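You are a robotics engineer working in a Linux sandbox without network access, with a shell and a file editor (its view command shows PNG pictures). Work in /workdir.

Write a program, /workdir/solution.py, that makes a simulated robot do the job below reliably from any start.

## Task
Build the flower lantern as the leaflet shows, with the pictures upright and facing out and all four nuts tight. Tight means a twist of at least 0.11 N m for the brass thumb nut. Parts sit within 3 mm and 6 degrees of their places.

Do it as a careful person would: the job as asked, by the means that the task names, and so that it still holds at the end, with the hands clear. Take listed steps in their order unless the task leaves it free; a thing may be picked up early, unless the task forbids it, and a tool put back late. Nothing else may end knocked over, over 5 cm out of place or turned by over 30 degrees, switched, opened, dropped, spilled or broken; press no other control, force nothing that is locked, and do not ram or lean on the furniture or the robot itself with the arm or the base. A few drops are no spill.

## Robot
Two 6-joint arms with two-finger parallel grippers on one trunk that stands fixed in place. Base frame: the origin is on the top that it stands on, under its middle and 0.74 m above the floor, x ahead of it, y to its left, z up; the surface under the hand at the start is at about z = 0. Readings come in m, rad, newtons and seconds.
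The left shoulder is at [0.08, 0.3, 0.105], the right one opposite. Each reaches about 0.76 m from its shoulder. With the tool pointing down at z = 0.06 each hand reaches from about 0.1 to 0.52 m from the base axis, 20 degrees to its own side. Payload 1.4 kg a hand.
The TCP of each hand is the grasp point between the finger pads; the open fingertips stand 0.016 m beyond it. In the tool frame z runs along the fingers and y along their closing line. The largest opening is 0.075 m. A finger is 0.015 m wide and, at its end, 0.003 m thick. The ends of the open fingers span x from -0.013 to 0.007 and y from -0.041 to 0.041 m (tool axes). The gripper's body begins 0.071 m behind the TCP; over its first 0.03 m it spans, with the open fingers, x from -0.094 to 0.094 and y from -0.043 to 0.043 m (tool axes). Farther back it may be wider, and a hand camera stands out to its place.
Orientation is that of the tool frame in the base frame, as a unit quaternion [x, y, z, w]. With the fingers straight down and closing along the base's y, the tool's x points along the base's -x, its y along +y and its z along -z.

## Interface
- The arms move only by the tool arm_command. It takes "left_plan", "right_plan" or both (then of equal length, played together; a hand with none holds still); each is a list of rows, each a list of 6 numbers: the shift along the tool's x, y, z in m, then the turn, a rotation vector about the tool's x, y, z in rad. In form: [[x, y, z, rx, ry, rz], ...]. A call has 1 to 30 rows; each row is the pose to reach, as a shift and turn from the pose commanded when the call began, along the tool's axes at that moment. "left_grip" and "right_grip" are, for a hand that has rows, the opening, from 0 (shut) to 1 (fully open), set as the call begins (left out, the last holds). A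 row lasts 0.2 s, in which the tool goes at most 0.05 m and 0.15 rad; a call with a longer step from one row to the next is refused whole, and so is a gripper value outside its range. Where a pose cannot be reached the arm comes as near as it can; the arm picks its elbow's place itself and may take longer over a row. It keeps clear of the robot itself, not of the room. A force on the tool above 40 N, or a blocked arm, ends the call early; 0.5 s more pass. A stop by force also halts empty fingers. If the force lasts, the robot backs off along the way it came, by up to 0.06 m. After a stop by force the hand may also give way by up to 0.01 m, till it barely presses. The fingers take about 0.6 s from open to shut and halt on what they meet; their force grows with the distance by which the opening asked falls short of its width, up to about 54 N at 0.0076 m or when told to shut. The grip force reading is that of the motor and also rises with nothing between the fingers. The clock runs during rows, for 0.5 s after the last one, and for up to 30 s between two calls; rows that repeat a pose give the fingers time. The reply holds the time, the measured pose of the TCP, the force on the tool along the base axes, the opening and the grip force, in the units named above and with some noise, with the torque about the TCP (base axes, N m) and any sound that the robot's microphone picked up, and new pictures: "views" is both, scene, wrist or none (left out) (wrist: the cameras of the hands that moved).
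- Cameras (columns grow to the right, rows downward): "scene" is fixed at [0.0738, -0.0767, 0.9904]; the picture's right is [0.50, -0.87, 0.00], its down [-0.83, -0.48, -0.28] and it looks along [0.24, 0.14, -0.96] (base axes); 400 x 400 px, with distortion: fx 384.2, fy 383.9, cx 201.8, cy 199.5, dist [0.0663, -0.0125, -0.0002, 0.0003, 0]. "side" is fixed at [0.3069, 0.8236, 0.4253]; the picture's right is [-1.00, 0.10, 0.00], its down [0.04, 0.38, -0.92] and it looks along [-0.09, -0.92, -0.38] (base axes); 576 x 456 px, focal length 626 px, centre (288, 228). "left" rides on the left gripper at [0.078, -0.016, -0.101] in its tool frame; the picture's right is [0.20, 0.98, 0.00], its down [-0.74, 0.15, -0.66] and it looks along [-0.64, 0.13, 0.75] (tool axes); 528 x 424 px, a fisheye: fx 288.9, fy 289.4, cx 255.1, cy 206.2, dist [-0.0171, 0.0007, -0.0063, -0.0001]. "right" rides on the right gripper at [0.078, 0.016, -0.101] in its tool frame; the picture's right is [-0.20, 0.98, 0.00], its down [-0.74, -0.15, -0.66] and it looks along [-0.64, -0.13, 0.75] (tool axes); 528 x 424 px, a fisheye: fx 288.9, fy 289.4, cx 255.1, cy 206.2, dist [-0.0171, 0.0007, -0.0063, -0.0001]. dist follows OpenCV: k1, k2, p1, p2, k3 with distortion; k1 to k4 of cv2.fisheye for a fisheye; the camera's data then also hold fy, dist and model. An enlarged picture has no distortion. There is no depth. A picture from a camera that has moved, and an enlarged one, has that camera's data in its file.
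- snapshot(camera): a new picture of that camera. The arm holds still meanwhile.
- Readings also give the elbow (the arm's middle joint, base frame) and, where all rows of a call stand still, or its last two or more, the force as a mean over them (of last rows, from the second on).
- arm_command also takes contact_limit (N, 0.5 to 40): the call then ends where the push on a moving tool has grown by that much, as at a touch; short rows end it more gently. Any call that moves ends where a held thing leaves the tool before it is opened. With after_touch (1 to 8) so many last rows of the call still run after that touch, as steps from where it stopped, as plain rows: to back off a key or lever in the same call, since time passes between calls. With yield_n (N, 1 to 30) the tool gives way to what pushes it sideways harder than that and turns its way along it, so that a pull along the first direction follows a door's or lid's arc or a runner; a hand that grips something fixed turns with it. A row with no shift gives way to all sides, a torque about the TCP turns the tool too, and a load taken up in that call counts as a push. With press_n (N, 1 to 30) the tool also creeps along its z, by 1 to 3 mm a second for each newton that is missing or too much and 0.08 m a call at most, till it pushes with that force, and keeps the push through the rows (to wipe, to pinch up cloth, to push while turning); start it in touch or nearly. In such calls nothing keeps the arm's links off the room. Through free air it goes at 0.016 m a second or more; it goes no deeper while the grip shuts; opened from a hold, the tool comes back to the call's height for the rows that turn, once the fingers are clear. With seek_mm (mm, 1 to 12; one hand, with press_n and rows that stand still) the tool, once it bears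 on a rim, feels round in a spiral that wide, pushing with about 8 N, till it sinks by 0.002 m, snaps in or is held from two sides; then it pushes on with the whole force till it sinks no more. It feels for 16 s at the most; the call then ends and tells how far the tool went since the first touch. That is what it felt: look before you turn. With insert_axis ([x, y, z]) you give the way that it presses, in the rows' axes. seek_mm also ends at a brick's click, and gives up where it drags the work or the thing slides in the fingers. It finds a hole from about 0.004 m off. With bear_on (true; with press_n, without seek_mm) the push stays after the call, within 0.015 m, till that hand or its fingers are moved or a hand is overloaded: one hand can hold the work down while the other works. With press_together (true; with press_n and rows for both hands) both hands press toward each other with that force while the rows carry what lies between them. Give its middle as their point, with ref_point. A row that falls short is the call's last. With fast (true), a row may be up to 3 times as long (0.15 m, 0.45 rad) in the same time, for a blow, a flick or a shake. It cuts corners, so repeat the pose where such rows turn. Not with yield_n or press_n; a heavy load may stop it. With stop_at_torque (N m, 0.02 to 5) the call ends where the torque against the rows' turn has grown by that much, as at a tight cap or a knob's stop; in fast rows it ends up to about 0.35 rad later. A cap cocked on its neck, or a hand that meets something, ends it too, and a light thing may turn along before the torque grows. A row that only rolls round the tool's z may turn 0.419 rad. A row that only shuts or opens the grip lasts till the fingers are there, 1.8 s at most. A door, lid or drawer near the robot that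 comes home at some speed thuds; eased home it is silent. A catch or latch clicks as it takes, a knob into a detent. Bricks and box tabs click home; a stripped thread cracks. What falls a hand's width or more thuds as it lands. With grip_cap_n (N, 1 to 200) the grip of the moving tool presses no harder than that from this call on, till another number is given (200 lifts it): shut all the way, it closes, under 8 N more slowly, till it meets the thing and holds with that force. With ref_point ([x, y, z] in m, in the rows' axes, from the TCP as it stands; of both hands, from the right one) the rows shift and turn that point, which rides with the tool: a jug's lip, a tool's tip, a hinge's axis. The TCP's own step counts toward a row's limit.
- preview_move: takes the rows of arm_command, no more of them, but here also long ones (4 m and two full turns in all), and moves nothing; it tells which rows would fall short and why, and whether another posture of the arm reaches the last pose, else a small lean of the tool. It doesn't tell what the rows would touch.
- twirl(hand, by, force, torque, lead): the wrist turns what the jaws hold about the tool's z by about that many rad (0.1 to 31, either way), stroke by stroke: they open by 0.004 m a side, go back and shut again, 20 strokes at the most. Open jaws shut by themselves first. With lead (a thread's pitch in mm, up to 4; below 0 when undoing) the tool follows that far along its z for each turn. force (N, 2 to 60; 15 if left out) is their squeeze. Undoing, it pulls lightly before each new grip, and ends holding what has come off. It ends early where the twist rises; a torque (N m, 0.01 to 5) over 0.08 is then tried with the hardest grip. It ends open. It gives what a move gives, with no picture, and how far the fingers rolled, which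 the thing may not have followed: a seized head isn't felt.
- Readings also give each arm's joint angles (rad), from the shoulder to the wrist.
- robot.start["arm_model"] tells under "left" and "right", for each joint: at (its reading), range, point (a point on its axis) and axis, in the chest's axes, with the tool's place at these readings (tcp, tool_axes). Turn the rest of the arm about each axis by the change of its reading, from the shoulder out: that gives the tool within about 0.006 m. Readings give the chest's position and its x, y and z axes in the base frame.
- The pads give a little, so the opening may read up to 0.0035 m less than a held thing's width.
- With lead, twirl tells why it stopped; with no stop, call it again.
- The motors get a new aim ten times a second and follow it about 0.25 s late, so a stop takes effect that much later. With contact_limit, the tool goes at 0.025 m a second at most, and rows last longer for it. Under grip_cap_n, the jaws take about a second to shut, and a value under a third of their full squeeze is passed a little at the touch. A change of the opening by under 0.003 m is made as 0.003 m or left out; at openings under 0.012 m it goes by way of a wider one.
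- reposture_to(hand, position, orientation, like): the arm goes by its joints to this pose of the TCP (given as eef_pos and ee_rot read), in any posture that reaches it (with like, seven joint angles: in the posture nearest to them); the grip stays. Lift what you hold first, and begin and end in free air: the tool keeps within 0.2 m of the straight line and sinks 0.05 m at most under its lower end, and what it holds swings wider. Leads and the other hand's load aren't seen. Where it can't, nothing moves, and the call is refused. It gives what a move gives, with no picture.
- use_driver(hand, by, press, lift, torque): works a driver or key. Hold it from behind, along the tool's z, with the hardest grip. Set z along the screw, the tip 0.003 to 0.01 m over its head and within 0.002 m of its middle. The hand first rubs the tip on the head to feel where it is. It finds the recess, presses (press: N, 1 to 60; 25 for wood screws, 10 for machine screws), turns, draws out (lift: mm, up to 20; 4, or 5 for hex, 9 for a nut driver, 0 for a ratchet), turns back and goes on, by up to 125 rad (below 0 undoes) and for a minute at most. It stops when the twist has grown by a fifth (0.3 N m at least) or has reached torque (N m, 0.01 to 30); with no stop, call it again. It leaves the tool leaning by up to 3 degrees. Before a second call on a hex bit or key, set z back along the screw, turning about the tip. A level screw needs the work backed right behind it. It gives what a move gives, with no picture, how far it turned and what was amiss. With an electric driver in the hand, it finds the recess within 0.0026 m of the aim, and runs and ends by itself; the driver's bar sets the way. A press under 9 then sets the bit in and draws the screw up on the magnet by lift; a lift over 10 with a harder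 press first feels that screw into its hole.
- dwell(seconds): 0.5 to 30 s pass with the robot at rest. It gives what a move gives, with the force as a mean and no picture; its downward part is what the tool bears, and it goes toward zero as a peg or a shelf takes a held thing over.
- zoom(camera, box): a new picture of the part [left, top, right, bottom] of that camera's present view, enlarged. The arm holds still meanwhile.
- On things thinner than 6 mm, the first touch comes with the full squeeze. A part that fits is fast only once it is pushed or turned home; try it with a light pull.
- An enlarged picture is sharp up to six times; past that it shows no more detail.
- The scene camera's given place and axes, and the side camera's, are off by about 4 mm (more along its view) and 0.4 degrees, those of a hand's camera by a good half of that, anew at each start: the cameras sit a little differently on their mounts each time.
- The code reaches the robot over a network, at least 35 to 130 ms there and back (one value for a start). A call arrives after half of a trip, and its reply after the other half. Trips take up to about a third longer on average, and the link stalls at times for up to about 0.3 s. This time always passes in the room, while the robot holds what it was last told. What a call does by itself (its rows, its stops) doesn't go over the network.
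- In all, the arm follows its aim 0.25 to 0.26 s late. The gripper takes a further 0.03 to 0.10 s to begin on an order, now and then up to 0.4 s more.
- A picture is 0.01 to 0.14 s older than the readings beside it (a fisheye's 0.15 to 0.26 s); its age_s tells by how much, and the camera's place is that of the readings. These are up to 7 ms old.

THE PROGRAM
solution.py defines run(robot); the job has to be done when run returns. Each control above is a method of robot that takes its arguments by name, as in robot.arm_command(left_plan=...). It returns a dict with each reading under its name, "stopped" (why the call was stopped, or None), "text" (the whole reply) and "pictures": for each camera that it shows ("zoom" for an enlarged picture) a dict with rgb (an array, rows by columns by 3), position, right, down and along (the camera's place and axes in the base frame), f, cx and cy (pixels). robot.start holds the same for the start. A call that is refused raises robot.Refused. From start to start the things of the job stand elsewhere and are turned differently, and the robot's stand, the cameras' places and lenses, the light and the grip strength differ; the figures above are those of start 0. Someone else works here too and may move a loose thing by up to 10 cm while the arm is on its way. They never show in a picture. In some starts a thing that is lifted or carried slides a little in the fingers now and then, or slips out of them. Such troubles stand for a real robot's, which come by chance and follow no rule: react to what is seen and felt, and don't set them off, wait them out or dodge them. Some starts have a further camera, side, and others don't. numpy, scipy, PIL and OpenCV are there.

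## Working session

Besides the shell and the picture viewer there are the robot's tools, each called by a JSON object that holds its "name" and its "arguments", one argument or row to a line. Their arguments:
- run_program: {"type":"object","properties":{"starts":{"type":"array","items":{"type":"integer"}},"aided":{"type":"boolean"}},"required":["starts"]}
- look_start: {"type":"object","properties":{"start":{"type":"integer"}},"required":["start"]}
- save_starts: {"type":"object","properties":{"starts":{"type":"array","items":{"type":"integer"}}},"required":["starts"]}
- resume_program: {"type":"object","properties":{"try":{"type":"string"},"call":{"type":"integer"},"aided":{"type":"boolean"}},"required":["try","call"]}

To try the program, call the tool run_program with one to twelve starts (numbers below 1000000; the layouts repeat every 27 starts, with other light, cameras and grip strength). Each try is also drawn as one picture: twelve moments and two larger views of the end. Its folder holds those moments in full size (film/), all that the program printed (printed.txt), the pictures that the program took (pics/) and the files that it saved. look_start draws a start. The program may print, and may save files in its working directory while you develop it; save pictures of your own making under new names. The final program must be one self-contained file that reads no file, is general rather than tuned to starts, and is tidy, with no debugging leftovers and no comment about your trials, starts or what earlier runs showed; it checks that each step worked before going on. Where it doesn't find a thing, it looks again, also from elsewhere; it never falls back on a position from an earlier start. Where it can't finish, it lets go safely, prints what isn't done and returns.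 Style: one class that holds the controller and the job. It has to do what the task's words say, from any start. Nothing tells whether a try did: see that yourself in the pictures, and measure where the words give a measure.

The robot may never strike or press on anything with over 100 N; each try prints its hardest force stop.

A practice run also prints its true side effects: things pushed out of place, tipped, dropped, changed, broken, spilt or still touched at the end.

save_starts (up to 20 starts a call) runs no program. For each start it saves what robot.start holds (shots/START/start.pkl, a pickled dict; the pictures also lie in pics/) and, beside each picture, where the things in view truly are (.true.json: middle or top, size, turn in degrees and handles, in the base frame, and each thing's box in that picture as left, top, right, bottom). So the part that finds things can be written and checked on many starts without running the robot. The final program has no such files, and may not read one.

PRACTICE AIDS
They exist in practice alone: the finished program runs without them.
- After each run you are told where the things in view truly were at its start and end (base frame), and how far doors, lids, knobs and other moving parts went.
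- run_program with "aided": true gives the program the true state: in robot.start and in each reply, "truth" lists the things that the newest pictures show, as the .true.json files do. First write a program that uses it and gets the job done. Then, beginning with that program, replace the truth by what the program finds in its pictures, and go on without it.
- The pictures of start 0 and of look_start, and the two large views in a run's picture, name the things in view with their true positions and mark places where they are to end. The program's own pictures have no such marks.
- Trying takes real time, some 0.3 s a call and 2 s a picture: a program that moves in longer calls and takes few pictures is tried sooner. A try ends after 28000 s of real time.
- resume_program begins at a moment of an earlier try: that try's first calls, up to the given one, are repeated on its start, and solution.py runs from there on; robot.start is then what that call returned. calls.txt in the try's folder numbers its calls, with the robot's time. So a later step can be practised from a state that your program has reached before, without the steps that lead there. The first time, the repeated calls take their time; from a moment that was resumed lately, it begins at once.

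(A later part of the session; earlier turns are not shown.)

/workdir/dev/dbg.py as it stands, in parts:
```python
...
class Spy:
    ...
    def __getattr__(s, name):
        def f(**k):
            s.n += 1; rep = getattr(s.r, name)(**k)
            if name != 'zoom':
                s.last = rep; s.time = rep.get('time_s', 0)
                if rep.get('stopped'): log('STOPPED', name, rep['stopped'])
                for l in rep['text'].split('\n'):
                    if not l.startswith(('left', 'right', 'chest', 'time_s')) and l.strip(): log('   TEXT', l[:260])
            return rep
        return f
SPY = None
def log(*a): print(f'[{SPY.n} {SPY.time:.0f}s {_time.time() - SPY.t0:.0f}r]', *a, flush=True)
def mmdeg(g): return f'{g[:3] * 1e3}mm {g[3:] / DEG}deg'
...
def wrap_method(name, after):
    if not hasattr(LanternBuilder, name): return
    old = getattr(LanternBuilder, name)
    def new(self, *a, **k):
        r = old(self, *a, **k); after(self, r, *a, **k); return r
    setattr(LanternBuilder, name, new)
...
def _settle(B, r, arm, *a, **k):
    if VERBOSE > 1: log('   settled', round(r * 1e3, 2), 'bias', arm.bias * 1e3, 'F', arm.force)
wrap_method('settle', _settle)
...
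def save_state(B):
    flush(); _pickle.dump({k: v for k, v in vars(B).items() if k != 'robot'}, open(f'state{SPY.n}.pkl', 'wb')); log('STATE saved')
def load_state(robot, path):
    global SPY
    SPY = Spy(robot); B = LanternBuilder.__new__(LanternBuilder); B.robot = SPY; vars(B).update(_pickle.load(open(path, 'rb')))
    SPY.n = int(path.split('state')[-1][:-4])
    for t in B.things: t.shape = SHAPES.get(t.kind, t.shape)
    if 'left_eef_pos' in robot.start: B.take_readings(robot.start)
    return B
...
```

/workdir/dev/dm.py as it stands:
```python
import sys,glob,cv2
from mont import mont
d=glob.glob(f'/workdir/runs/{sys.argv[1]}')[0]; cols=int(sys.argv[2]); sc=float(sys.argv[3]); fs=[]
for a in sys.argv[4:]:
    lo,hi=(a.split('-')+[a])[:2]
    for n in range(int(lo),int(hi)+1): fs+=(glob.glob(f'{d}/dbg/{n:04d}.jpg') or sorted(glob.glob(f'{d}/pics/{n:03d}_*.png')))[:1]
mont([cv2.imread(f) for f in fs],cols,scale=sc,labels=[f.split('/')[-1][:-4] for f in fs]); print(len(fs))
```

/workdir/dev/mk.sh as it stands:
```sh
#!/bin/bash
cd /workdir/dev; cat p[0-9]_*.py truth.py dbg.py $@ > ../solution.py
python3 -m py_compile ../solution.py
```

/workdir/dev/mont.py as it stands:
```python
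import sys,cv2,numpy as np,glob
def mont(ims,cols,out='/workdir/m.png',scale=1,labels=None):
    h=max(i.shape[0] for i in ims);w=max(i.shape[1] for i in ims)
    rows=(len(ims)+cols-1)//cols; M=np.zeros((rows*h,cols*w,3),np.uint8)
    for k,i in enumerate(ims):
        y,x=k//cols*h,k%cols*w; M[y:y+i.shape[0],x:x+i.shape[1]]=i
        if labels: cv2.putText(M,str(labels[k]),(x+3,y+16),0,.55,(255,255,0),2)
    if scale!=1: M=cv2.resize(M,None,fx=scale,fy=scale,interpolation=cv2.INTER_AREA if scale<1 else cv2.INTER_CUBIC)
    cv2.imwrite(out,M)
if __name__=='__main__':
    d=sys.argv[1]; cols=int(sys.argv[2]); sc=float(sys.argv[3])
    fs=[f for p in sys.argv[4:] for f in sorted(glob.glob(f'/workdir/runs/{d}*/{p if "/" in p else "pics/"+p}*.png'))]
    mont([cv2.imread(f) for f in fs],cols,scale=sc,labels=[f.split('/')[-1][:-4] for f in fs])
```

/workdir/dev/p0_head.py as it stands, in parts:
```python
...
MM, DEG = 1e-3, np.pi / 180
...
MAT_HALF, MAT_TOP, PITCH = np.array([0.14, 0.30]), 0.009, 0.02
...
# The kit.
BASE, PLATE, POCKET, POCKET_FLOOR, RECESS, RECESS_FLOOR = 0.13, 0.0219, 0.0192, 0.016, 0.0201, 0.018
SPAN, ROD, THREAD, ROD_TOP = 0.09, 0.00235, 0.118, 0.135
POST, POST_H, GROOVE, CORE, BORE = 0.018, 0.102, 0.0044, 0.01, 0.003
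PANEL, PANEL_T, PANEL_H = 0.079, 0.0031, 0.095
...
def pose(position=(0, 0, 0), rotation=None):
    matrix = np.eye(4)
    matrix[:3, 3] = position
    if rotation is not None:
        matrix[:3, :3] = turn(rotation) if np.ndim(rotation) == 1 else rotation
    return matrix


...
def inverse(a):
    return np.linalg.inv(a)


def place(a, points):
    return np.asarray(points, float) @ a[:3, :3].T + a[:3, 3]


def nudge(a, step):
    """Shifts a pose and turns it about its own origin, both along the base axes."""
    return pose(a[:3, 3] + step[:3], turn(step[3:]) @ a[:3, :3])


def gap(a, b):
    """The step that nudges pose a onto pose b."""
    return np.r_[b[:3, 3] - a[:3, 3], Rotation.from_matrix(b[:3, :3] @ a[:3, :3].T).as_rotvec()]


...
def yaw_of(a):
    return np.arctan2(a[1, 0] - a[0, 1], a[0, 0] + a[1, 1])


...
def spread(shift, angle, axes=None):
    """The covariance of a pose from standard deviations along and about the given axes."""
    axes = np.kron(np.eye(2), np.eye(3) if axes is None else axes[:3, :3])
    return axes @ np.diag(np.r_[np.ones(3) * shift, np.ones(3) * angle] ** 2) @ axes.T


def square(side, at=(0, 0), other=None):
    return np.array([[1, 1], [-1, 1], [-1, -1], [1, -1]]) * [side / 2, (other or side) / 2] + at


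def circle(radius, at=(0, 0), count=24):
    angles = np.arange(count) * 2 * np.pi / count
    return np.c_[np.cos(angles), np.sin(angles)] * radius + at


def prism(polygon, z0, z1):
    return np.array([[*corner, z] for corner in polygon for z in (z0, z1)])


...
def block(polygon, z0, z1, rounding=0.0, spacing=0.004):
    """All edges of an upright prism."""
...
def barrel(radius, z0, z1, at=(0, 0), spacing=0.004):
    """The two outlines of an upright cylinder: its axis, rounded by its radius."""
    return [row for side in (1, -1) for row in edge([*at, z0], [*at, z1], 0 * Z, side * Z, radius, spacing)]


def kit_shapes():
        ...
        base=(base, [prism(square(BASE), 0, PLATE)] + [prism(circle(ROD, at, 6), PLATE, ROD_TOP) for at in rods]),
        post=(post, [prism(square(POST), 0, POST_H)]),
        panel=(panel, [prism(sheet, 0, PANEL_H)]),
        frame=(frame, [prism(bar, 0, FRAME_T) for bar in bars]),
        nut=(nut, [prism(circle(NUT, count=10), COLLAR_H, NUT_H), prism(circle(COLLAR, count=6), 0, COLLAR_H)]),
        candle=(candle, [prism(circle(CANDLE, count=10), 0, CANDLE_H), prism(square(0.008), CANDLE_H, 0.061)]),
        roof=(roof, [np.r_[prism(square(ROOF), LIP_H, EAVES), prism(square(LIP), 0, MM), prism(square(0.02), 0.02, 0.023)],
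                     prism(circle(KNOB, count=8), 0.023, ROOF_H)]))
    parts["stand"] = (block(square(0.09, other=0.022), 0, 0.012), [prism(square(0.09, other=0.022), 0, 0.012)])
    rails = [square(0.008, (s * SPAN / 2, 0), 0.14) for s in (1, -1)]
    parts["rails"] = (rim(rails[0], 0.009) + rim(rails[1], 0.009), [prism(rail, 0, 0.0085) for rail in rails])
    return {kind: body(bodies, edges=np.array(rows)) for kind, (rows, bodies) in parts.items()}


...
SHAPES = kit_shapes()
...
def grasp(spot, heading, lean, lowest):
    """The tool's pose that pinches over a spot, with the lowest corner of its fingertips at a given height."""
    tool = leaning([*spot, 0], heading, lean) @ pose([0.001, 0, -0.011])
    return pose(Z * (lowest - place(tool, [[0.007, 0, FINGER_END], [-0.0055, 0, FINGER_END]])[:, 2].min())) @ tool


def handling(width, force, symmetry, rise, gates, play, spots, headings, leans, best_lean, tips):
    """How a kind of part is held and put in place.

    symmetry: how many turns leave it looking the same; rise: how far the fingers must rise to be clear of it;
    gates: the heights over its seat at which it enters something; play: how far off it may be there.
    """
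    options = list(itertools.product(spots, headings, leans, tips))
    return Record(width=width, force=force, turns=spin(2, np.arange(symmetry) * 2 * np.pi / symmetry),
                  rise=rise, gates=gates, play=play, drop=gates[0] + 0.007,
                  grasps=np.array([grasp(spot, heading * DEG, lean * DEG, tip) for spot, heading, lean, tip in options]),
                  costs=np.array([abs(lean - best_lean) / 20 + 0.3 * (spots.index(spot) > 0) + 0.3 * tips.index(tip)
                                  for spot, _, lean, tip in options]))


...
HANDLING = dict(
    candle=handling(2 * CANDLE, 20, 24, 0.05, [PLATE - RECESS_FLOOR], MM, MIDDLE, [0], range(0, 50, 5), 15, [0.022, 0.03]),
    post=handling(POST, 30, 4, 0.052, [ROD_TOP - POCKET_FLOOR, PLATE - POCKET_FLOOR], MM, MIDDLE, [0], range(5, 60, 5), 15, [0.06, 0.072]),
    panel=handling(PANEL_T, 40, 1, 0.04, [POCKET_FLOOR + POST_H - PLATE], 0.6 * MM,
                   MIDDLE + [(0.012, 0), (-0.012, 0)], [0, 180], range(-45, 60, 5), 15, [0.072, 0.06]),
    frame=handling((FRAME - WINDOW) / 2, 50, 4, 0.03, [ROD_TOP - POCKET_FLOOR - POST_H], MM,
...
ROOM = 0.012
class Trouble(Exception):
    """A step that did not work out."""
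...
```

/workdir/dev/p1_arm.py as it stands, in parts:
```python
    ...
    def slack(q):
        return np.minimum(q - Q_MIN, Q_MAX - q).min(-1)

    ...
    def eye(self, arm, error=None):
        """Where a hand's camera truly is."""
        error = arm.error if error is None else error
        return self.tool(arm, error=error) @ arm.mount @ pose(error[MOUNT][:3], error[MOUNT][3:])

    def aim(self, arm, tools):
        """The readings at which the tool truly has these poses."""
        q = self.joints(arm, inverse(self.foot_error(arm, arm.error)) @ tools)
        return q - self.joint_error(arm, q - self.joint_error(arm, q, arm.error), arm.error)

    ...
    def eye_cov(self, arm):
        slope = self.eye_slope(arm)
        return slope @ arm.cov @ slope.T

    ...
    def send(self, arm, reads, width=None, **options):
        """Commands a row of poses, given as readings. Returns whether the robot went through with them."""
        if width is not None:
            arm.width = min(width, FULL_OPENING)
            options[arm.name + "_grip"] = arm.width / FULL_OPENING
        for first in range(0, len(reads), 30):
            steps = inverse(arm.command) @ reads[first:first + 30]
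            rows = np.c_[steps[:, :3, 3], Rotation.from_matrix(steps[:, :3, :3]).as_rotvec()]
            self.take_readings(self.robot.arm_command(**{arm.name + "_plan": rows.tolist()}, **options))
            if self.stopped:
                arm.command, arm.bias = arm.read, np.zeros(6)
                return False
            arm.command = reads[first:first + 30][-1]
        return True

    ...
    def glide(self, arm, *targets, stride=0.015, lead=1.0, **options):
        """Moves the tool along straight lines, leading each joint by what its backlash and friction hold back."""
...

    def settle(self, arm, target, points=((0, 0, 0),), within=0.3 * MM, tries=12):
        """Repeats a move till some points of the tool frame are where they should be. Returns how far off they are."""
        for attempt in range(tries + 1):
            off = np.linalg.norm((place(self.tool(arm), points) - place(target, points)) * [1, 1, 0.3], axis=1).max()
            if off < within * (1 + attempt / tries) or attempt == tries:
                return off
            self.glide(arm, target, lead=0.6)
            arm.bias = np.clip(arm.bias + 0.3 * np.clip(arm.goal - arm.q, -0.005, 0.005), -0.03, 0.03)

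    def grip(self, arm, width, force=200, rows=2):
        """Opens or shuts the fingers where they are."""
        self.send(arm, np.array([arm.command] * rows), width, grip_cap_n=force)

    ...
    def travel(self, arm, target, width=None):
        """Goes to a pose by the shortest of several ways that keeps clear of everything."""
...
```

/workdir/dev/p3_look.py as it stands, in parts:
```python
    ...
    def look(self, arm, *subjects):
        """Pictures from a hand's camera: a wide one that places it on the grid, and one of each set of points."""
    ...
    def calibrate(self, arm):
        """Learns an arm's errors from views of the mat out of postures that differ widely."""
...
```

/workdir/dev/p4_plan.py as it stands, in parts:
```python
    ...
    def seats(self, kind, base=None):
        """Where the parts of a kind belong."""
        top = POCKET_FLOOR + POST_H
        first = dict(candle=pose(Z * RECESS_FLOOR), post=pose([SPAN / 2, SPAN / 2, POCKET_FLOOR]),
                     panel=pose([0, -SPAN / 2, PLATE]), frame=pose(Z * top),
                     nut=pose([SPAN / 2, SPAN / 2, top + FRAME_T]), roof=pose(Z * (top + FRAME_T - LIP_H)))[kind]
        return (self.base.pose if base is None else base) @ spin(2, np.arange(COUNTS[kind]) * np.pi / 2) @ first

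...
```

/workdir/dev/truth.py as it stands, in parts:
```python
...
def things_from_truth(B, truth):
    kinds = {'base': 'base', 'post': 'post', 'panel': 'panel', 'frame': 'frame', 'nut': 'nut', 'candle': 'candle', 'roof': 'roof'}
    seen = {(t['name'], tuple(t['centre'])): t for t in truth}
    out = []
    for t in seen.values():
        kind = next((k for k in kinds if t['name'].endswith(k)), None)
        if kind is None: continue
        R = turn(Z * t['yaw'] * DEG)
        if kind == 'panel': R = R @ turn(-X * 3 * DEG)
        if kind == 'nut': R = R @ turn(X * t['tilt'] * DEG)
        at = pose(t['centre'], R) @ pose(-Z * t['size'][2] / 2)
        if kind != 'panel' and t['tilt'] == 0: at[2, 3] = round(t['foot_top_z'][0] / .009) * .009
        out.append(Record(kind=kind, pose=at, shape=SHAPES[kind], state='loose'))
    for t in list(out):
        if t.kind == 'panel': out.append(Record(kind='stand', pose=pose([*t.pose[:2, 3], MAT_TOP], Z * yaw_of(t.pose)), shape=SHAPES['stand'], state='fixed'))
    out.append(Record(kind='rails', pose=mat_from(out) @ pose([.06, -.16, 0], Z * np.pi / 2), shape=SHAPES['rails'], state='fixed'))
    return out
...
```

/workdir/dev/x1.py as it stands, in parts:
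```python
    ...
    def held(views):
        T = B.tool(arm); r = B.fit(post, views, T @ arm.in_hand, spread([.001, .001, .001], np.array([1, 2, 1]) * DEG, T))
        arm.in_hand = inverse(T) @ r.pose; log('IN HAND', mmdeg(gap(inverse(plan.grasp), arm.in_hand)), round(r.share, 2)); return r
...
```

View /workdir/m.png

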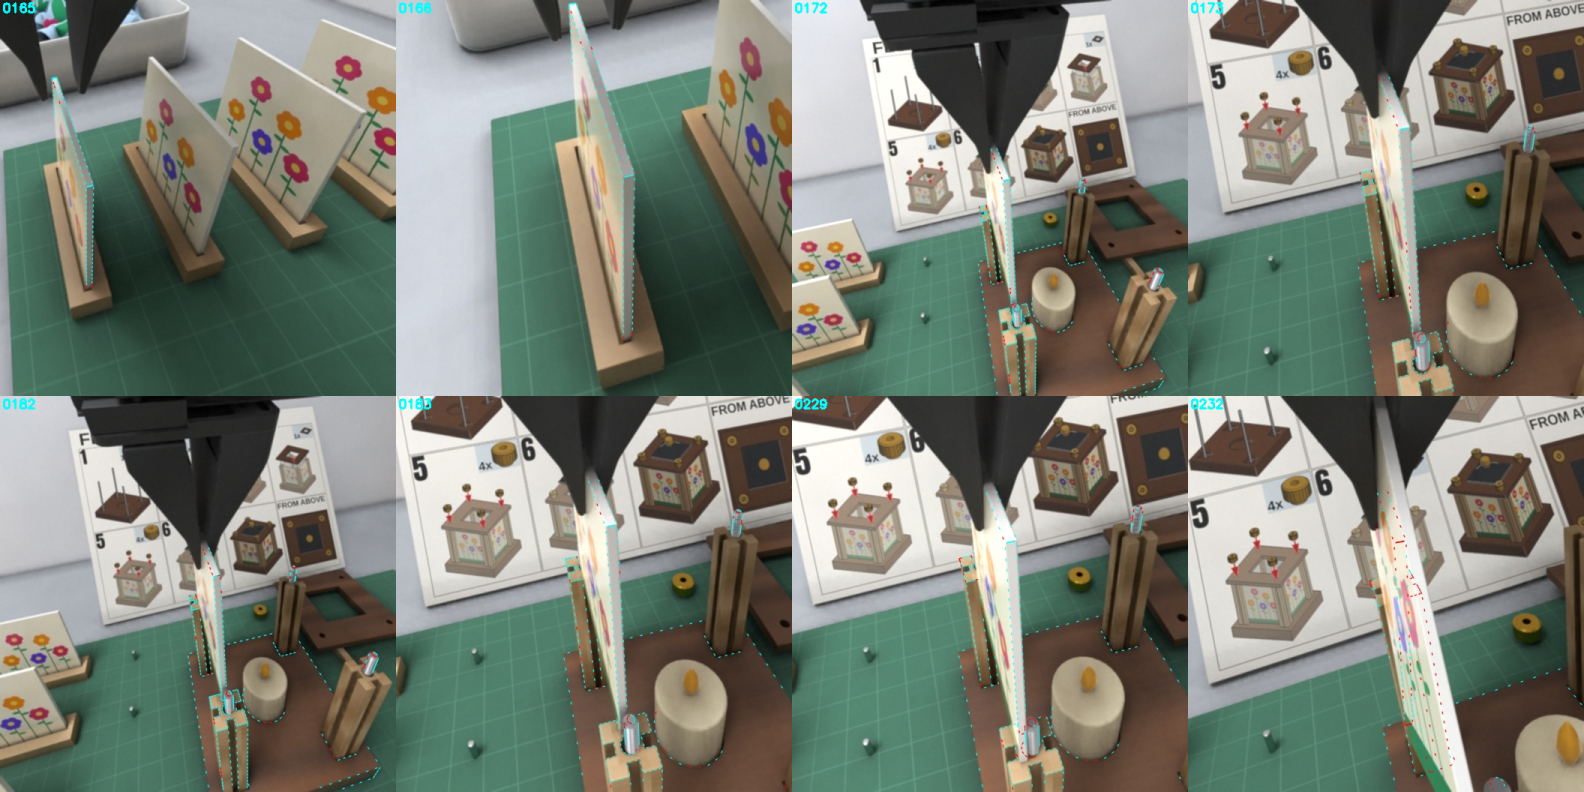

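```bash
cd /workdir/dev; sed -n 208,250p ../runs/014_start3/calls.txt | tr '\n' ';' | sed 's/arm_command/a/g'; python3 dm.py 014_start3 4 0.75 211-212 220-221 236 242 208-209
```

```text
208 253.4 s zoom;209 253.5 s zoom;210 258.4 s a;211 258.7 s zoom;212 258.8 s zoom;213 260.1 s a;214 261.9 s a;215 262.9 s a;216 264.0 s a;217 265.8 s a;218 267.0 s a;219 271.8 s a;220 272.1 s zoom;221 272.3 s zoom;222 273.8 s a;223 274.8 s a;224 275.8 s a;225 276.8 s a;226 277.9 s a;227 278.9 s a;228 279.9 s a;229 280.9 s a;230 281.9 s a;231 283.0 s a;232 284.1 s a;233 285.1 s a;234 286.7 s a;235 287.0 s zoom;236 287.2 s zoom;237 288.6 s a;238 289.6 s a;239 290.6 s a;240 292.2 s a;241 292.6 s zoom;242 292.8 s zoom;243 296.3 s a;244 296.7 s zoom;245 296.9 s zoom;246 298.7 s a;247 300.1 s a;248 300.5 s zoom;249 300.6 s zoom;8
```

View /workdir/m.png

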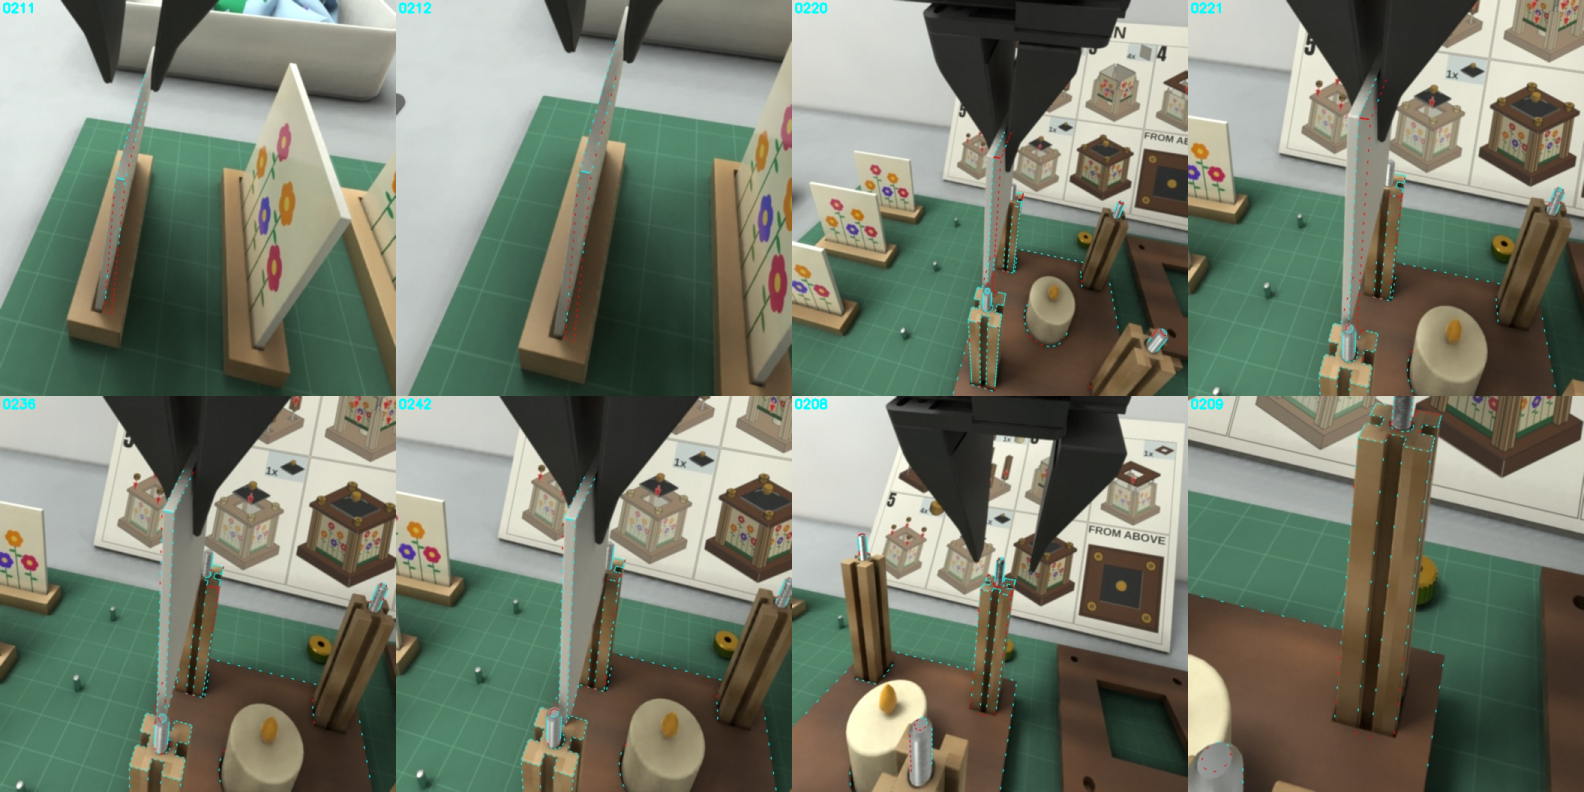

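```bash
cd /workdir/dev; python3 - <<'EOF'
s=open('p0_head.py').read()
s=s.replace("0.0201, 0.018\n","0.0201, 0.0165\n")
s=s.replace("""    parts["stand"] = (block(square(0.09, other=0.022), 0, 0.012), [prism(square(0.09, other=0.022), 0, 0.012)])
""","""    parts["stand"] = (block(square(0.1, other=0.02), 0, 0.012), [prism(square(0.1, other=0.02), 0, 0.012)])
    parts["peg"] = (barrel(0.002, 0, 0.01), [prism(circle(0.003, count=4), 0, 0.012)])
""")
open('p0_head.py','w').write(s)
s=open('truth.py').read()
s=s.replace("""        if t.kind == 'panel': out.append(Record(kind='stand', pose=pose([*t.pose[:2, 3], MAT_TOP], Z * yaw_of(t.pose)), shape=SHAPES['stand'], state='fixed'))
""","""        k = dict(panel='stand', post='peg').get(t.kind)
        if k: out.append(Record(kind=k, pose=pose([*t.pose[:2, 3], MAT_TOP], Z * yaw_of(t.pose)), shape=SHAPES[k], state='fixed'))
""")
open('truth.py','w').write(s)

s=open('p1_arm.py').read()
old=s[s.index("    def settle("):s.index("    def grip(")]
new='''    def settle(self, arm, target, within, points=((0, 0, 0),), axes=np.eye(4), tries=10):
        """Repeats a move till some points of the tool frame are where they should be, within a length along each axis."""
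        for attempt in range(tries):
            off = (place(self.tool(arm), points) - place(target, points)) @ axes[:3, :3]
            if np.linalg.norm(off / within, axis=1).max() < 1 + attempt / tries:
                return
            self.glide(arm, target, lead=0.6, hold=0)
            arm.bias = np.clip(arm.bias + 0.3 * np.clip(arm.goal - arm.q, -0.005, 0.005), -0.02, 0.02)

'''
s=s.replace(old,new); open('p1_arm.py','w').write(s)

s=open('p0_head.py').read()
s=s.replace("def square(side,",'''def carried(cov, arm):
    """The covariance of a pose that rides, at the end of a lever arm, on a pose with the given covariance."""
    lever = np.eye(6)
    lever[:3, 3:] = np.cross(arm, np.eye(3))
    return lever @ cov @ lever.T


def square(side,''',1)
open('p0_head.py','w').write(s)

s=open('dbg.py').read()
s=s.replace("s.n += 1; rep = getattr(s.r, name)(**k)","s.n += 1; t0 = _time.time(); rep = getattr(s.r, name)(**k); TIMES[name] = TIMES.get(name, 0) + _time.time() - t0")
s=s.replace("SPY = None\n","SPY = None; TIMES = {}\n")
s=s.replace("log('STATE saved')","log('STATE saved', {k: round(v) for k, v in TIMES.items()}, 'cpu', round(_time.process_time()))")
s=s.replace("if VERBOSE > 1: log('   settled', round(r * 1e3, 2), 'bias'","if VERBOSE > 2: log('   settled', 'bias'")
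open('dbg.py','w').write(s)
EOF
python3 -c "
import numpy as np
r=np.array([1.,2,3]);w=np.array([.3,-.2,.5]);print(np.cross(r,np.eye(3))@w,np.cross(w,r))"
cat > p5_job.py <<'EOF'

    # ------------------------------------------------------------------ taking and placing

    def placed(self, kind=None):
        return [thing for thing in self.things if thing.state == "placed" and kind in (None, thing.kind)]

    def move_lantern(self, at):
        self.base.pose = at
        for thing in self.placed():
            thing.pose = at @ thing.on_base

    def refit(self, arm, thing, views, doubt, at=None):
        """Locates a thing anew, within some doubt of where it was. Returns whether it was seen there."""
        at = thing.pose if at is None else at
        fit = self.fit(thing, views, at, doubt + carried(self.eye_cov(arm), (at - self.eye(arm))[:3, 3]))
        if fit.share >= 0.45:
            thing.pose = fit.pose
        return fit.share >= 0.45

    def refit_base(self, arm, views, shift=0.001):
        level = pose([*self.base.pose[:2, 3], MAT_TOP], Z * yaw_of(self.base.pose))
        seen = self.refit(arm, self.base, views, flat(shift, shift / 0.06), level)
        self.move_lantern(self.base.pose)
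        return seen

    def holds(self, arm):
        return arm.held is not None and arm.opening > HANDLING[arm.held.kind].width * 0.8 - MM

    def held_pose(self, arm):
        return self.tool(arm) @ arm.in_hand

    def refit_held(self, arm, views):
        """Measures how the held thing lies in the fingers."""
        if not self.holds(arm):
            raise Trouble(f"the {arm.held.kind} has left the fingers")
        tool = self.tool(arm)
        doubt = carried(spread([0.6 * MM, 0.6 * MM, 0.6 * MM], np.array([0.4, 0.6, 0.4]) * DEG, tool),
                        self.held_pose(arm)[:3, 3] - place(tool, Z * 0.005))
        fit = self.fit(arm.held, views, self.held_pose(arm), doubt)
        arm.in_hand = inverse(tool) @ fit.pose
        return fit

    def take(self, arm, thing, grasp):
        """Comes down on a thing, located once more from close by, and grips it."""
        how = HANDLING[thing.kind]
        if not arm.anchored:
            self.calibrate(arm)
        aside = thing.pose[:3, 1] * (-0.04 if thing.kind == "panel" else 0)
        self.travel(arm, pose(Z * how.rise + aside) @ thing.pose @ grasp, how.width + ROOM)
        views = self.look(arm, place(thing.pose, thing.shape.corners))
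        doubt = flat(0.003, 3 * DEG)
        if thing.kind == "panel":
            doubt = spread([0.003, 0.003, 0.3 * MM], np.array([2, 0.2, 2]) * DEG, thing.pose)
        if not self.refit(arm, thing, views, doubt):
            raise Trouble(f"the {thing.kind} is not where it was")
        target = thing.pose @ grasp
        self.settle(arm, pose(Z * how.rise) @ target, np.array([2, 2, 4]) * MM)
        self.glide(arm, target, stride=0.01, hold=0)
        self.settle(arm, target, np.array([0.8, 0.8, 1.2]) * MM, tries=5)
        at = inverse(self.tool(arm)) @ thing.pose
        self.grip(arm, 0, how.force, rows=4)
        arm.held, arm.in_hand = thing, centred(at, grasp)
        if not self.holds(arm):
            raise Trouble(f"the {thing.kind} was missed")

    def release(self, arm):
        """Opens the fingers and rises from what they held."""
        how = HANDLING[arm.held.kind]
        self.grip(arm, how.width + ROOM, rows=2)
        arm.held = None
        self.glide(arm, pose(Z * how.rise) @ self.tool(arm))

    def sight(self, arm, seat):
        """Measures the held part and its seat in the same pictures. Returns the seat's pose."""
        part = arm.held
        corners = place(self.held_pose(arm), part.shape.corners)
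        views = self.look(arm, np.r_[corners, corners - Z * 0.025])
        self.refit_base(arm, views)
        self.refit_held(arm, views)
        goal = self.base.pose @ seat
        if part.kind == "panel":
            posts = sorted(self.placed("post"), key=lambda post: np.linalg.norm(post.pose[:3, 3] - goal[:3, 3]))[:2]
            ends = []
            for post in posts:
                self.refit(arm, post, views, flat(0.3 * MM, DEG))
                inward = max((X, Y, -X, -Y), key=lambda axis: (post.pose[:3, :3] @ axis) @ (goal - post.pose)[:3, 3])
                ends.append(place(post.pose, inward * (CORE + POST) / 4 + Z * POST_H))
            along = (ends[1] - ends[0]) * np.sign((ends[1] - ends[0]) @ goal[:3, 0])
            goal = pose([*np.mean(ends, 0)[:2], goal[2, 3]], Z * np.arctan2(along[1], along[0]))
        return goal

    def lower(self, arm, goal, height, **options):
        self.glide(arm, pose(Z * height) @ goal @ inverse(arm.in_hand), **options)

    def enter(self, arm, way, points, within):
        """Lines some points of the held part up at the first pose of a way, and follows it. Returns how far they lag."""
        way, points = way @ inverse(arm.in_hand), place(arm.in_hand, points)
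        self.settle(arm, way[0], np.array(within) * MM, points, way[0] @ arm.in_hand)
        self.glide(arm, *way[1:], stride=0.003, lead=0.8)
        return place(self.tool(arm), points) - place(way[-1], points)
EOF
cat >> p0_head.py <<'EOF'
EOF
python3 - <<'EOF'
s=open('/workdir/dev/p0_head.py').read()
s=s.replace("def carried(cov, arm):",'''def flat(shift, angle):
    """The covariance of the pose of something that stands level at a known height."""
    return spread([shift, shift, 0.15 * MM], [0.06 * DEG, 0.06 * DEG, angle])


def carried(cov, arm):''')
s=s.replace("def handling(width,",'''def centred(in_hand, planned):
    """A thing's pose in the tool frame once the fingers have centred it and squared it up."""
    pivot = pose(Z * 0.005)
    return pivot @ nudge(np.eye(4), gap(np.eye(4), inverse(pivot) @ in_hand @ planned @ pivot) * [1, 0, 1, 0, 1, 0]) @ inverse(planned @ pivot)


def handling(width,''')
open('/workdir/dev/p0_head.py','w').write(s)
EOF
cat > x4.py <<'EOF'
wrap_method('take', lambda B, r, arm, t, g: log('TOOK', t.kind, arm.name, 'opening', arm.opening, mmdeg(gap(inverse(g), arm.in_hand))))
def run(robot):
    global VERBOSE
    VERBOSE = 2
    B = load_state(robot, '/workdir/runs/014_start8/state163.pkl')
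    for p in B.placed('post'): p.on_base = pose([*p.on_base[:2, 3], POCKET_FLOOR], Z * yaw_of(p.on_base))
    thing = min((t for t in B.things if t.kind == 'panel'), key=lambda t: t.pose[0, 3]); how = HANDLING['panel']
    plan = B.plan(thing, B.seats('panel'), how.drop); arm = plan.arm; seat = inverse(B.base.pose) @ plan.end
    B.take(arm, thing, plan.grasp); thing.state = 'held'
    B.glide(arm, pose(Z * .025) @ B.tool(arm))
    gate = how.gates[0]
    B.travel(arm, pose(Z * (gate + .014)) @ B.base.pose @ seat @ inverse(arm.in_hand)); save_state(B)
    rng = np.random.default_rng(0); far = np.sign(-plan.grasp[0, 0])
    for trial in range(12):
        if trial % 3 == 0:
            B.lower(arm, B.base.pose @ seat, gate + .014); goal = B.sight(arm, seat); log('IN HAND', mmdeg(gap(inverse(plan.grasp), arm.in_hand))); VERBOSE = 1
        s = far * (1 if trial % 2 else -1); err = rng.choice([-1, 0, 1]) * MM
        corner = X * s * PANEL / 2
        def at(tilt, out, depth): return goal @ pose(corner + X * (s * out * MM + err) + Z * (gate - depth * MM), Y * s * tilt * DEG) @ pose(-corner)
        n = SPY.n
        if B.slack(B.aim(arm, at(6, -1.5, -2.5) @ inverse(arm.in_hand))) < 0: log('unreachable'); continue
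        a = B.enter(arm, np.array([at(6, -1.5, -2.5), at(6, -1.5, 5.5)]), [corner], (1, .25, 1.5)) @ goal[:3, :3]
        b = None
        if a[0, 2] < .003:
            b = B.enter(arm, np.array([at(6, -.5, 5.5), at(6, 2, 6), at(2, 2, 7), at(0, 1, 8)]), [-corner], (2, .3, 1.5)) @ goal[:3, :3]
        log('trial', 'far' if s == far else 'near', err * s * 1e3, 'lag1', a[0] * 1e3, 'lag2', b if b is None else b[0] * 1e3, 'F', arm.force, 'calls', SPY.n - n)
        B.lower(arm, goal, gate + .006, stride=.004)
    save_state(B)
EOF
./mk.sh x4.py; (for i in $(seq 20); do sleep 15; top -bn1 | head -12 | tail -6; done > /tmp/top.txt 2>&1 &)
```

```text
[-1.6 -0.4  0.8] [-1.6 -0.4  0.8]
```

{"name": "resume_program", "arguments": {
  "try": "014_start8",
  "call": 163
}}

```text
start 8: the program ran to its end; ended at 268 s after 71 calls; force stops 0; side effects: lantern panel1 is still touched; picture: runs/015_start8/film.png
truly, at the start (base frame, m): lantern base middle [0.367, -0.249, 0.077], turned -93.0 degrees; battery candle middle [0.36, -0.505, 0.04], turned 123.0 degrees; grooved corner post middle [0.271, -0.12, 0.06], turned -91.0 degrees; grooved corner post middle [0.335, -0.121, 0.06], turned -91.0 degrees; grooved corner post middle [0.399, -0.122, 0.06], turned -91.0 degrees; grooved corner post middle [0.463, -0.123, 0.06], turned -91.0 degrees; flower panel middle [0.275, -0.02, 0.056], turned -91.0 degrees; flower panel middle [0.339, -0.021, 0.056], turned -91.0 degrees; flower panel middle [0.403, -0.022, 0.056], turned -91.0 degrees; flower panel middle [0.467, -0.023, 0.056], turned -91.0 degrees; lantern top frame middle [0.453, -0.398, 0.022], turned -95.0 degrees; lantern roof middle [0.257, -0.57, 0.027], turned 24.0 degrees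; brass thumb nut middle [0.477, -0.299, 0.016], turned -75.0 degrees; brass thumb nut middle [0.328, -0.435, 0.016], turned -109.0 degrees; brass thumb nut middle [0.285, -0.352, 0.016], turned 59.0 degrees; brass thumb nut middle [0.227, -0.447, 0.016], turned -155.0 degrees
truly, at the end (base frame, m): lantern base middle [0.366, -0.249, 0.077], turned -93.0 degrees; battery candle middle [0.366, -0.248, 0.056], turned -170.0 degrees; grooved corner post middle [0.319, -0.292, 0.076], turned -93.0 degrees; grooved corner post middle [0.41, -0.296, 0.076], turned -93.0 degrees; grooved corner post middle [0.414, -0.205, 0.076], turned -91.0 degrees; grooved corner post middle [0.323, -0.201, 0.076], turned -93.0 degrees; flower panel middle [0.368, -0.205, 0.182], turned 177.0 degrees; flower panel middle [0.341, -0.021, 0.056], turned -91.0 degrees; flower panel middle [0.405, -0.022, 0.056], turned -91.0 degrees; flower panel middle [0.469, -0.023, 0.056], turned -91.0 degrees; lantern top frame middle [0.453, -0.398, 0.022], turned -95.0 degrees; lantern roof middle [0.257, -0.571, 0.027], turned 24.0 degrees; brass thumb nut middle [0.477, -0.299, 0.016], turned -75.0 degrees; brass thumb nut middle [0.328, -0.435, 0.016], turned -109.0 degrees; brass thumb nut middle [0.285, -0.352, 0.016], turned 59.0 degrees; brass thumb nut middle [0.227, -0.447, 0.016], turned -155.0 degrees
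[166 193s 4r]    grid right [ 0.13 -0.3  -0.27]mm [-0.11 -0.03 -0.07]deg 1.0 sd [ 0.25  0.33  0.25]
[166 193s 4r]    fit panel loose [-0.04  0.67  0.07]mm [ 0.21  1.66  0.16]deg share 0.93 248 sd [ 0.26  0.4   0.24]
[170 199s 10r] TOOK panel right opening 0.0021 [-0.05  0.    0.57]mm [-0.   -0.09 -0.  ]deg
[172 205s 23r] STATE saved {'arm_command': 21, 'zoom': 1} cpu 2
[175 206s 27r]    grid right [ 0.04 -0.02  0.36]mm [ 0.08  0.05  0.1 ]deg 1.0 sd [ 0.4   0.4   0.26]
[175 206s 27r]    fit base loose [-0.08  0.04  0.06]mm [ 0.04  0.    0.02]deg share 0.76 278 sd [ 0.1   0.08  0.15]
[175 206s 27r]    fit panel held [-0.48 -0.25  0.03]mm [-0.01  0.31  0.14]deg share 0.83 160 sd [ 0.17  0.21  0.44]
[175 206s 27r]    fit post placed [ 0.17  0.15  0.09]mm [-0.01  0.01 -0.05]deg share 0.94 168 sd [ 0.13  0.1   0.18]
[175 206s 27r]    fit post placed [-0.03  0.31 -0.02]mm [-0.   -0.01  0.04]deg share 0.77 148 sd [ 0.19  0.12  0.18]
[175 206s 27r] IN HAND [ 0.38 -0.27  0.39]mm [-0.03  0.22 -0.14]deg
[180 212s 41r] trial near 1.0 lag1 [ 0.08  0.4  -0.57] lag2 [-0.82  0.04  0.09] F [-1.   0.7 -0.3] calls 5
[181 214s 45r] unreachable
[193 225s 67r] trial near 0.0 lag1 [-0.29 -0.34 -0.22] lag2 [-0.07 -0.23  0.4 ] F [-1.7 -0.3 -0.9] calls 12
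[197 228s 75r] IN HAND [ 0.37 -0.24  0.46]mm [-0.07  0.24 -0.18]deg
[197 228s 75r] unreachable
[202 234s 88r] trial near -1.0 lag1 [ 0.    0.02 -0.27] lag2 [ 0.07  0.88 -0.05] F [ 0.  -0.9 -0.9] calls 5
[203 236s 93r] unreachable
[206 237s 99r] IN HAND [ 0.41 -0.21  0.54]mm [-0.09  0.28 -0.19]deg
[212 245s 114r] trial near -1.0 lag1 [-0.19 -0.34 -0.65] lag2 [-0.26  0.28  0.1 ] F [-1.7 -0.1 -0.9] calls 6
[213 246s 119r] unreachable
[225 257s 140r] trial near -1.0 lag1 [ 0.09  0.59  0.24] lag2 [ 0.81 -0.17  1.06] F [-0.1 -0.1 -0.9] calls 12
[229 260s 149r] IN HAND [ 0.36 -0.19  0.62]mm [-0.11  0.29 -0.23]deg
[229 260s 149r] unreachable
[233 266s 160r] trial near 0.0 lag1 [ 0.08 -0.14  0.27] lag2 [-0.15 -0.78  0.9 ] F [-0.9  0.  -2.3] calls 4
[234 268s 164r] unreachable
[234 268s 164r] STATE saved {'arm_command': 153, 'zoom': 8} cpu 3
```

```bash
cd /workdir; cut -c1-200 runs/015_start8/printed.txt; tail -12 /tmp/top.txt
```

```text
[166 193s 4r]    grid right [ 0.13 -0.3  -0.27]mm [-0.11 -0.03 -0.07]deg 1.0 sd [ 0.25  0.33  0.25]
[166 193s 4r]    fit panel loose [-0.04  0.67  0.07]mm [ 0.21  1.66  0.16]deg share 0.93 248 sd [ 0.26  0.4   0.24]
[170 199s 10r] TOOK panel right opening 0.0021 [-0.05  0.    0.57]mm [-0.   -0.09 -0.  ]deg
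[172 205s 23r] STATE saved {'arm_command': 21, 'zoom': 1} cpu 2
[175 206s 27r]    grid right [ 0.04 -0.02  0.36]mm [ 0.08  0.05  0.1 ]deg 1.0 sd [ 0.4   0.4   0.26]
[175 206s 27r]    fit base loose [-0.08  0.04  0.06]mm [ 0.04  0.    0.02]deg share 0.76 278 sd [ 0.1   0.08  0.15]
[175 206s 27r]    fit panel held [-0.48 -0.25  0.03]mm [-0.01  0.31  0.14]deg share 0.83 160 sd [ 0.17  0.21  0.44]
[175 206s 27r]    fit post placed [ 0.17  0.15  0.09]mm [-0.01  0.01 -0.05]deg share 0.94 168 sd [ 0.13  0.1   0.18]
[175 206s 27r]    fit post placed [-0.03  0.31 -0.02]mm [-0.   -0.01  0.04]deg share 0.77 148 sd [ 0.19  0.12  0.18]
[175 206s 27r] IN HAND [ 0.38 -0.27  0.39]mm [-0.03  0.22 -0.14]deg
[180 212s 41r] trial near 1.0 lag1 [ 0.08  0.4  -0.57] lag2 [-0.82  0.04  0.09] F [-1.   0.7 -0.3] calls 5
[181 214s 45r] unreachable
[193 225s 67r] trial near 0.0 lag1 [-0.29 -0.34 -0.22] lag2 [-0.07 -0.23  0.4 ] F [-1.7 -0.3 -0.9] calls 12
[197 228s 75r] IN HAND [ 0.37 -0.24  0.46]mm [-0.07  0.24 -0.18]deg
[197 228s 75r] unreachable
[202 234s 88r] trial near -1.0 lag1 [ 0.    0.02 -0.27] lag2 [ 0.07  0.88 -0.05] F [ 0.  -0.9 -0.9] calls 5
[203 236s 93r] unreachable
[206 237s 99r] IN HAND [ 0.41 -0.21  0.54]mm [-0.09  0.28 -0.19]deg
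[212 245s 114r] trial near -1.0 lag1 [-0.19 -0.34 -0.65] lag2 [-0.26  0.28  0.1 ] F [-1.7 -0.1 -0.9] calls 6
[213 246s 119r] unreachable
[225 257s 140r] trial near -1.0 lag1 [ 0.09  0.59  0.24] lag2 [ 0.81 -0.17  1.06] F [-0.1 -0.1 -0.9] calls 12
[229 260s 149r] IN HAND [ 0.36 -0.19  0.62]mm [-0.11  0.29 -0.23]deg
[229 260s 149r] unreachable
[233 266s 160r] trial near 0.0 lag1 [ 0.08 -0.14  0.27] lag2 [-0.15 -0.78  0.9 ] F [-0.9  0.  -2.3] calls 4
[234 268s 164r] unreachable
[234 268s 164r] STATE saved {'arm_command': 153, 'zoom': 8} cpu 3
  PID USER      PR  NI    VIRT    RES    SHR S  %CPU  %MEM     TIME+ COMMAND
    1 root      10 -10   65652  13060   9900 S   0.0   0.3   0:43.42 process_a+
    2 root      20   0       0      0      0 S   0.0   0.0   0:00.00 kthreadd
    3 root      20   0       0      0      0 S   0.0   0.0   0:00.00 pool_work+
    4 root       0 -20       0      0      0 I   0.0   0.0   0:00.00 kworker/R+
    5 root       0 -20       0      0      0 I   0.0   0.0   0:00.00 kworker/R+
  PID USER      PR  NI    VIRT    RES    SHR S  %CPU  %MEM     TIME+ COMMAND
    1 root      10 -10   65652  13060   9900 S   0.0   0.3   0:43.45 process_a+
    2 root      20   0       0      0      0 S   0.0   0.0   0:00.00 kthreadd
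    3 root      20   0       0      0      0 S   0.0   0.0   0:00.00 pool_work+
    4 root       0 -20       0      0      0 I   0.0   0.0   0:00.00 kworker/R+
    5 root       0 -20       0      0      0 I   0.0   0.0   0:00.00 kworker/R+
```

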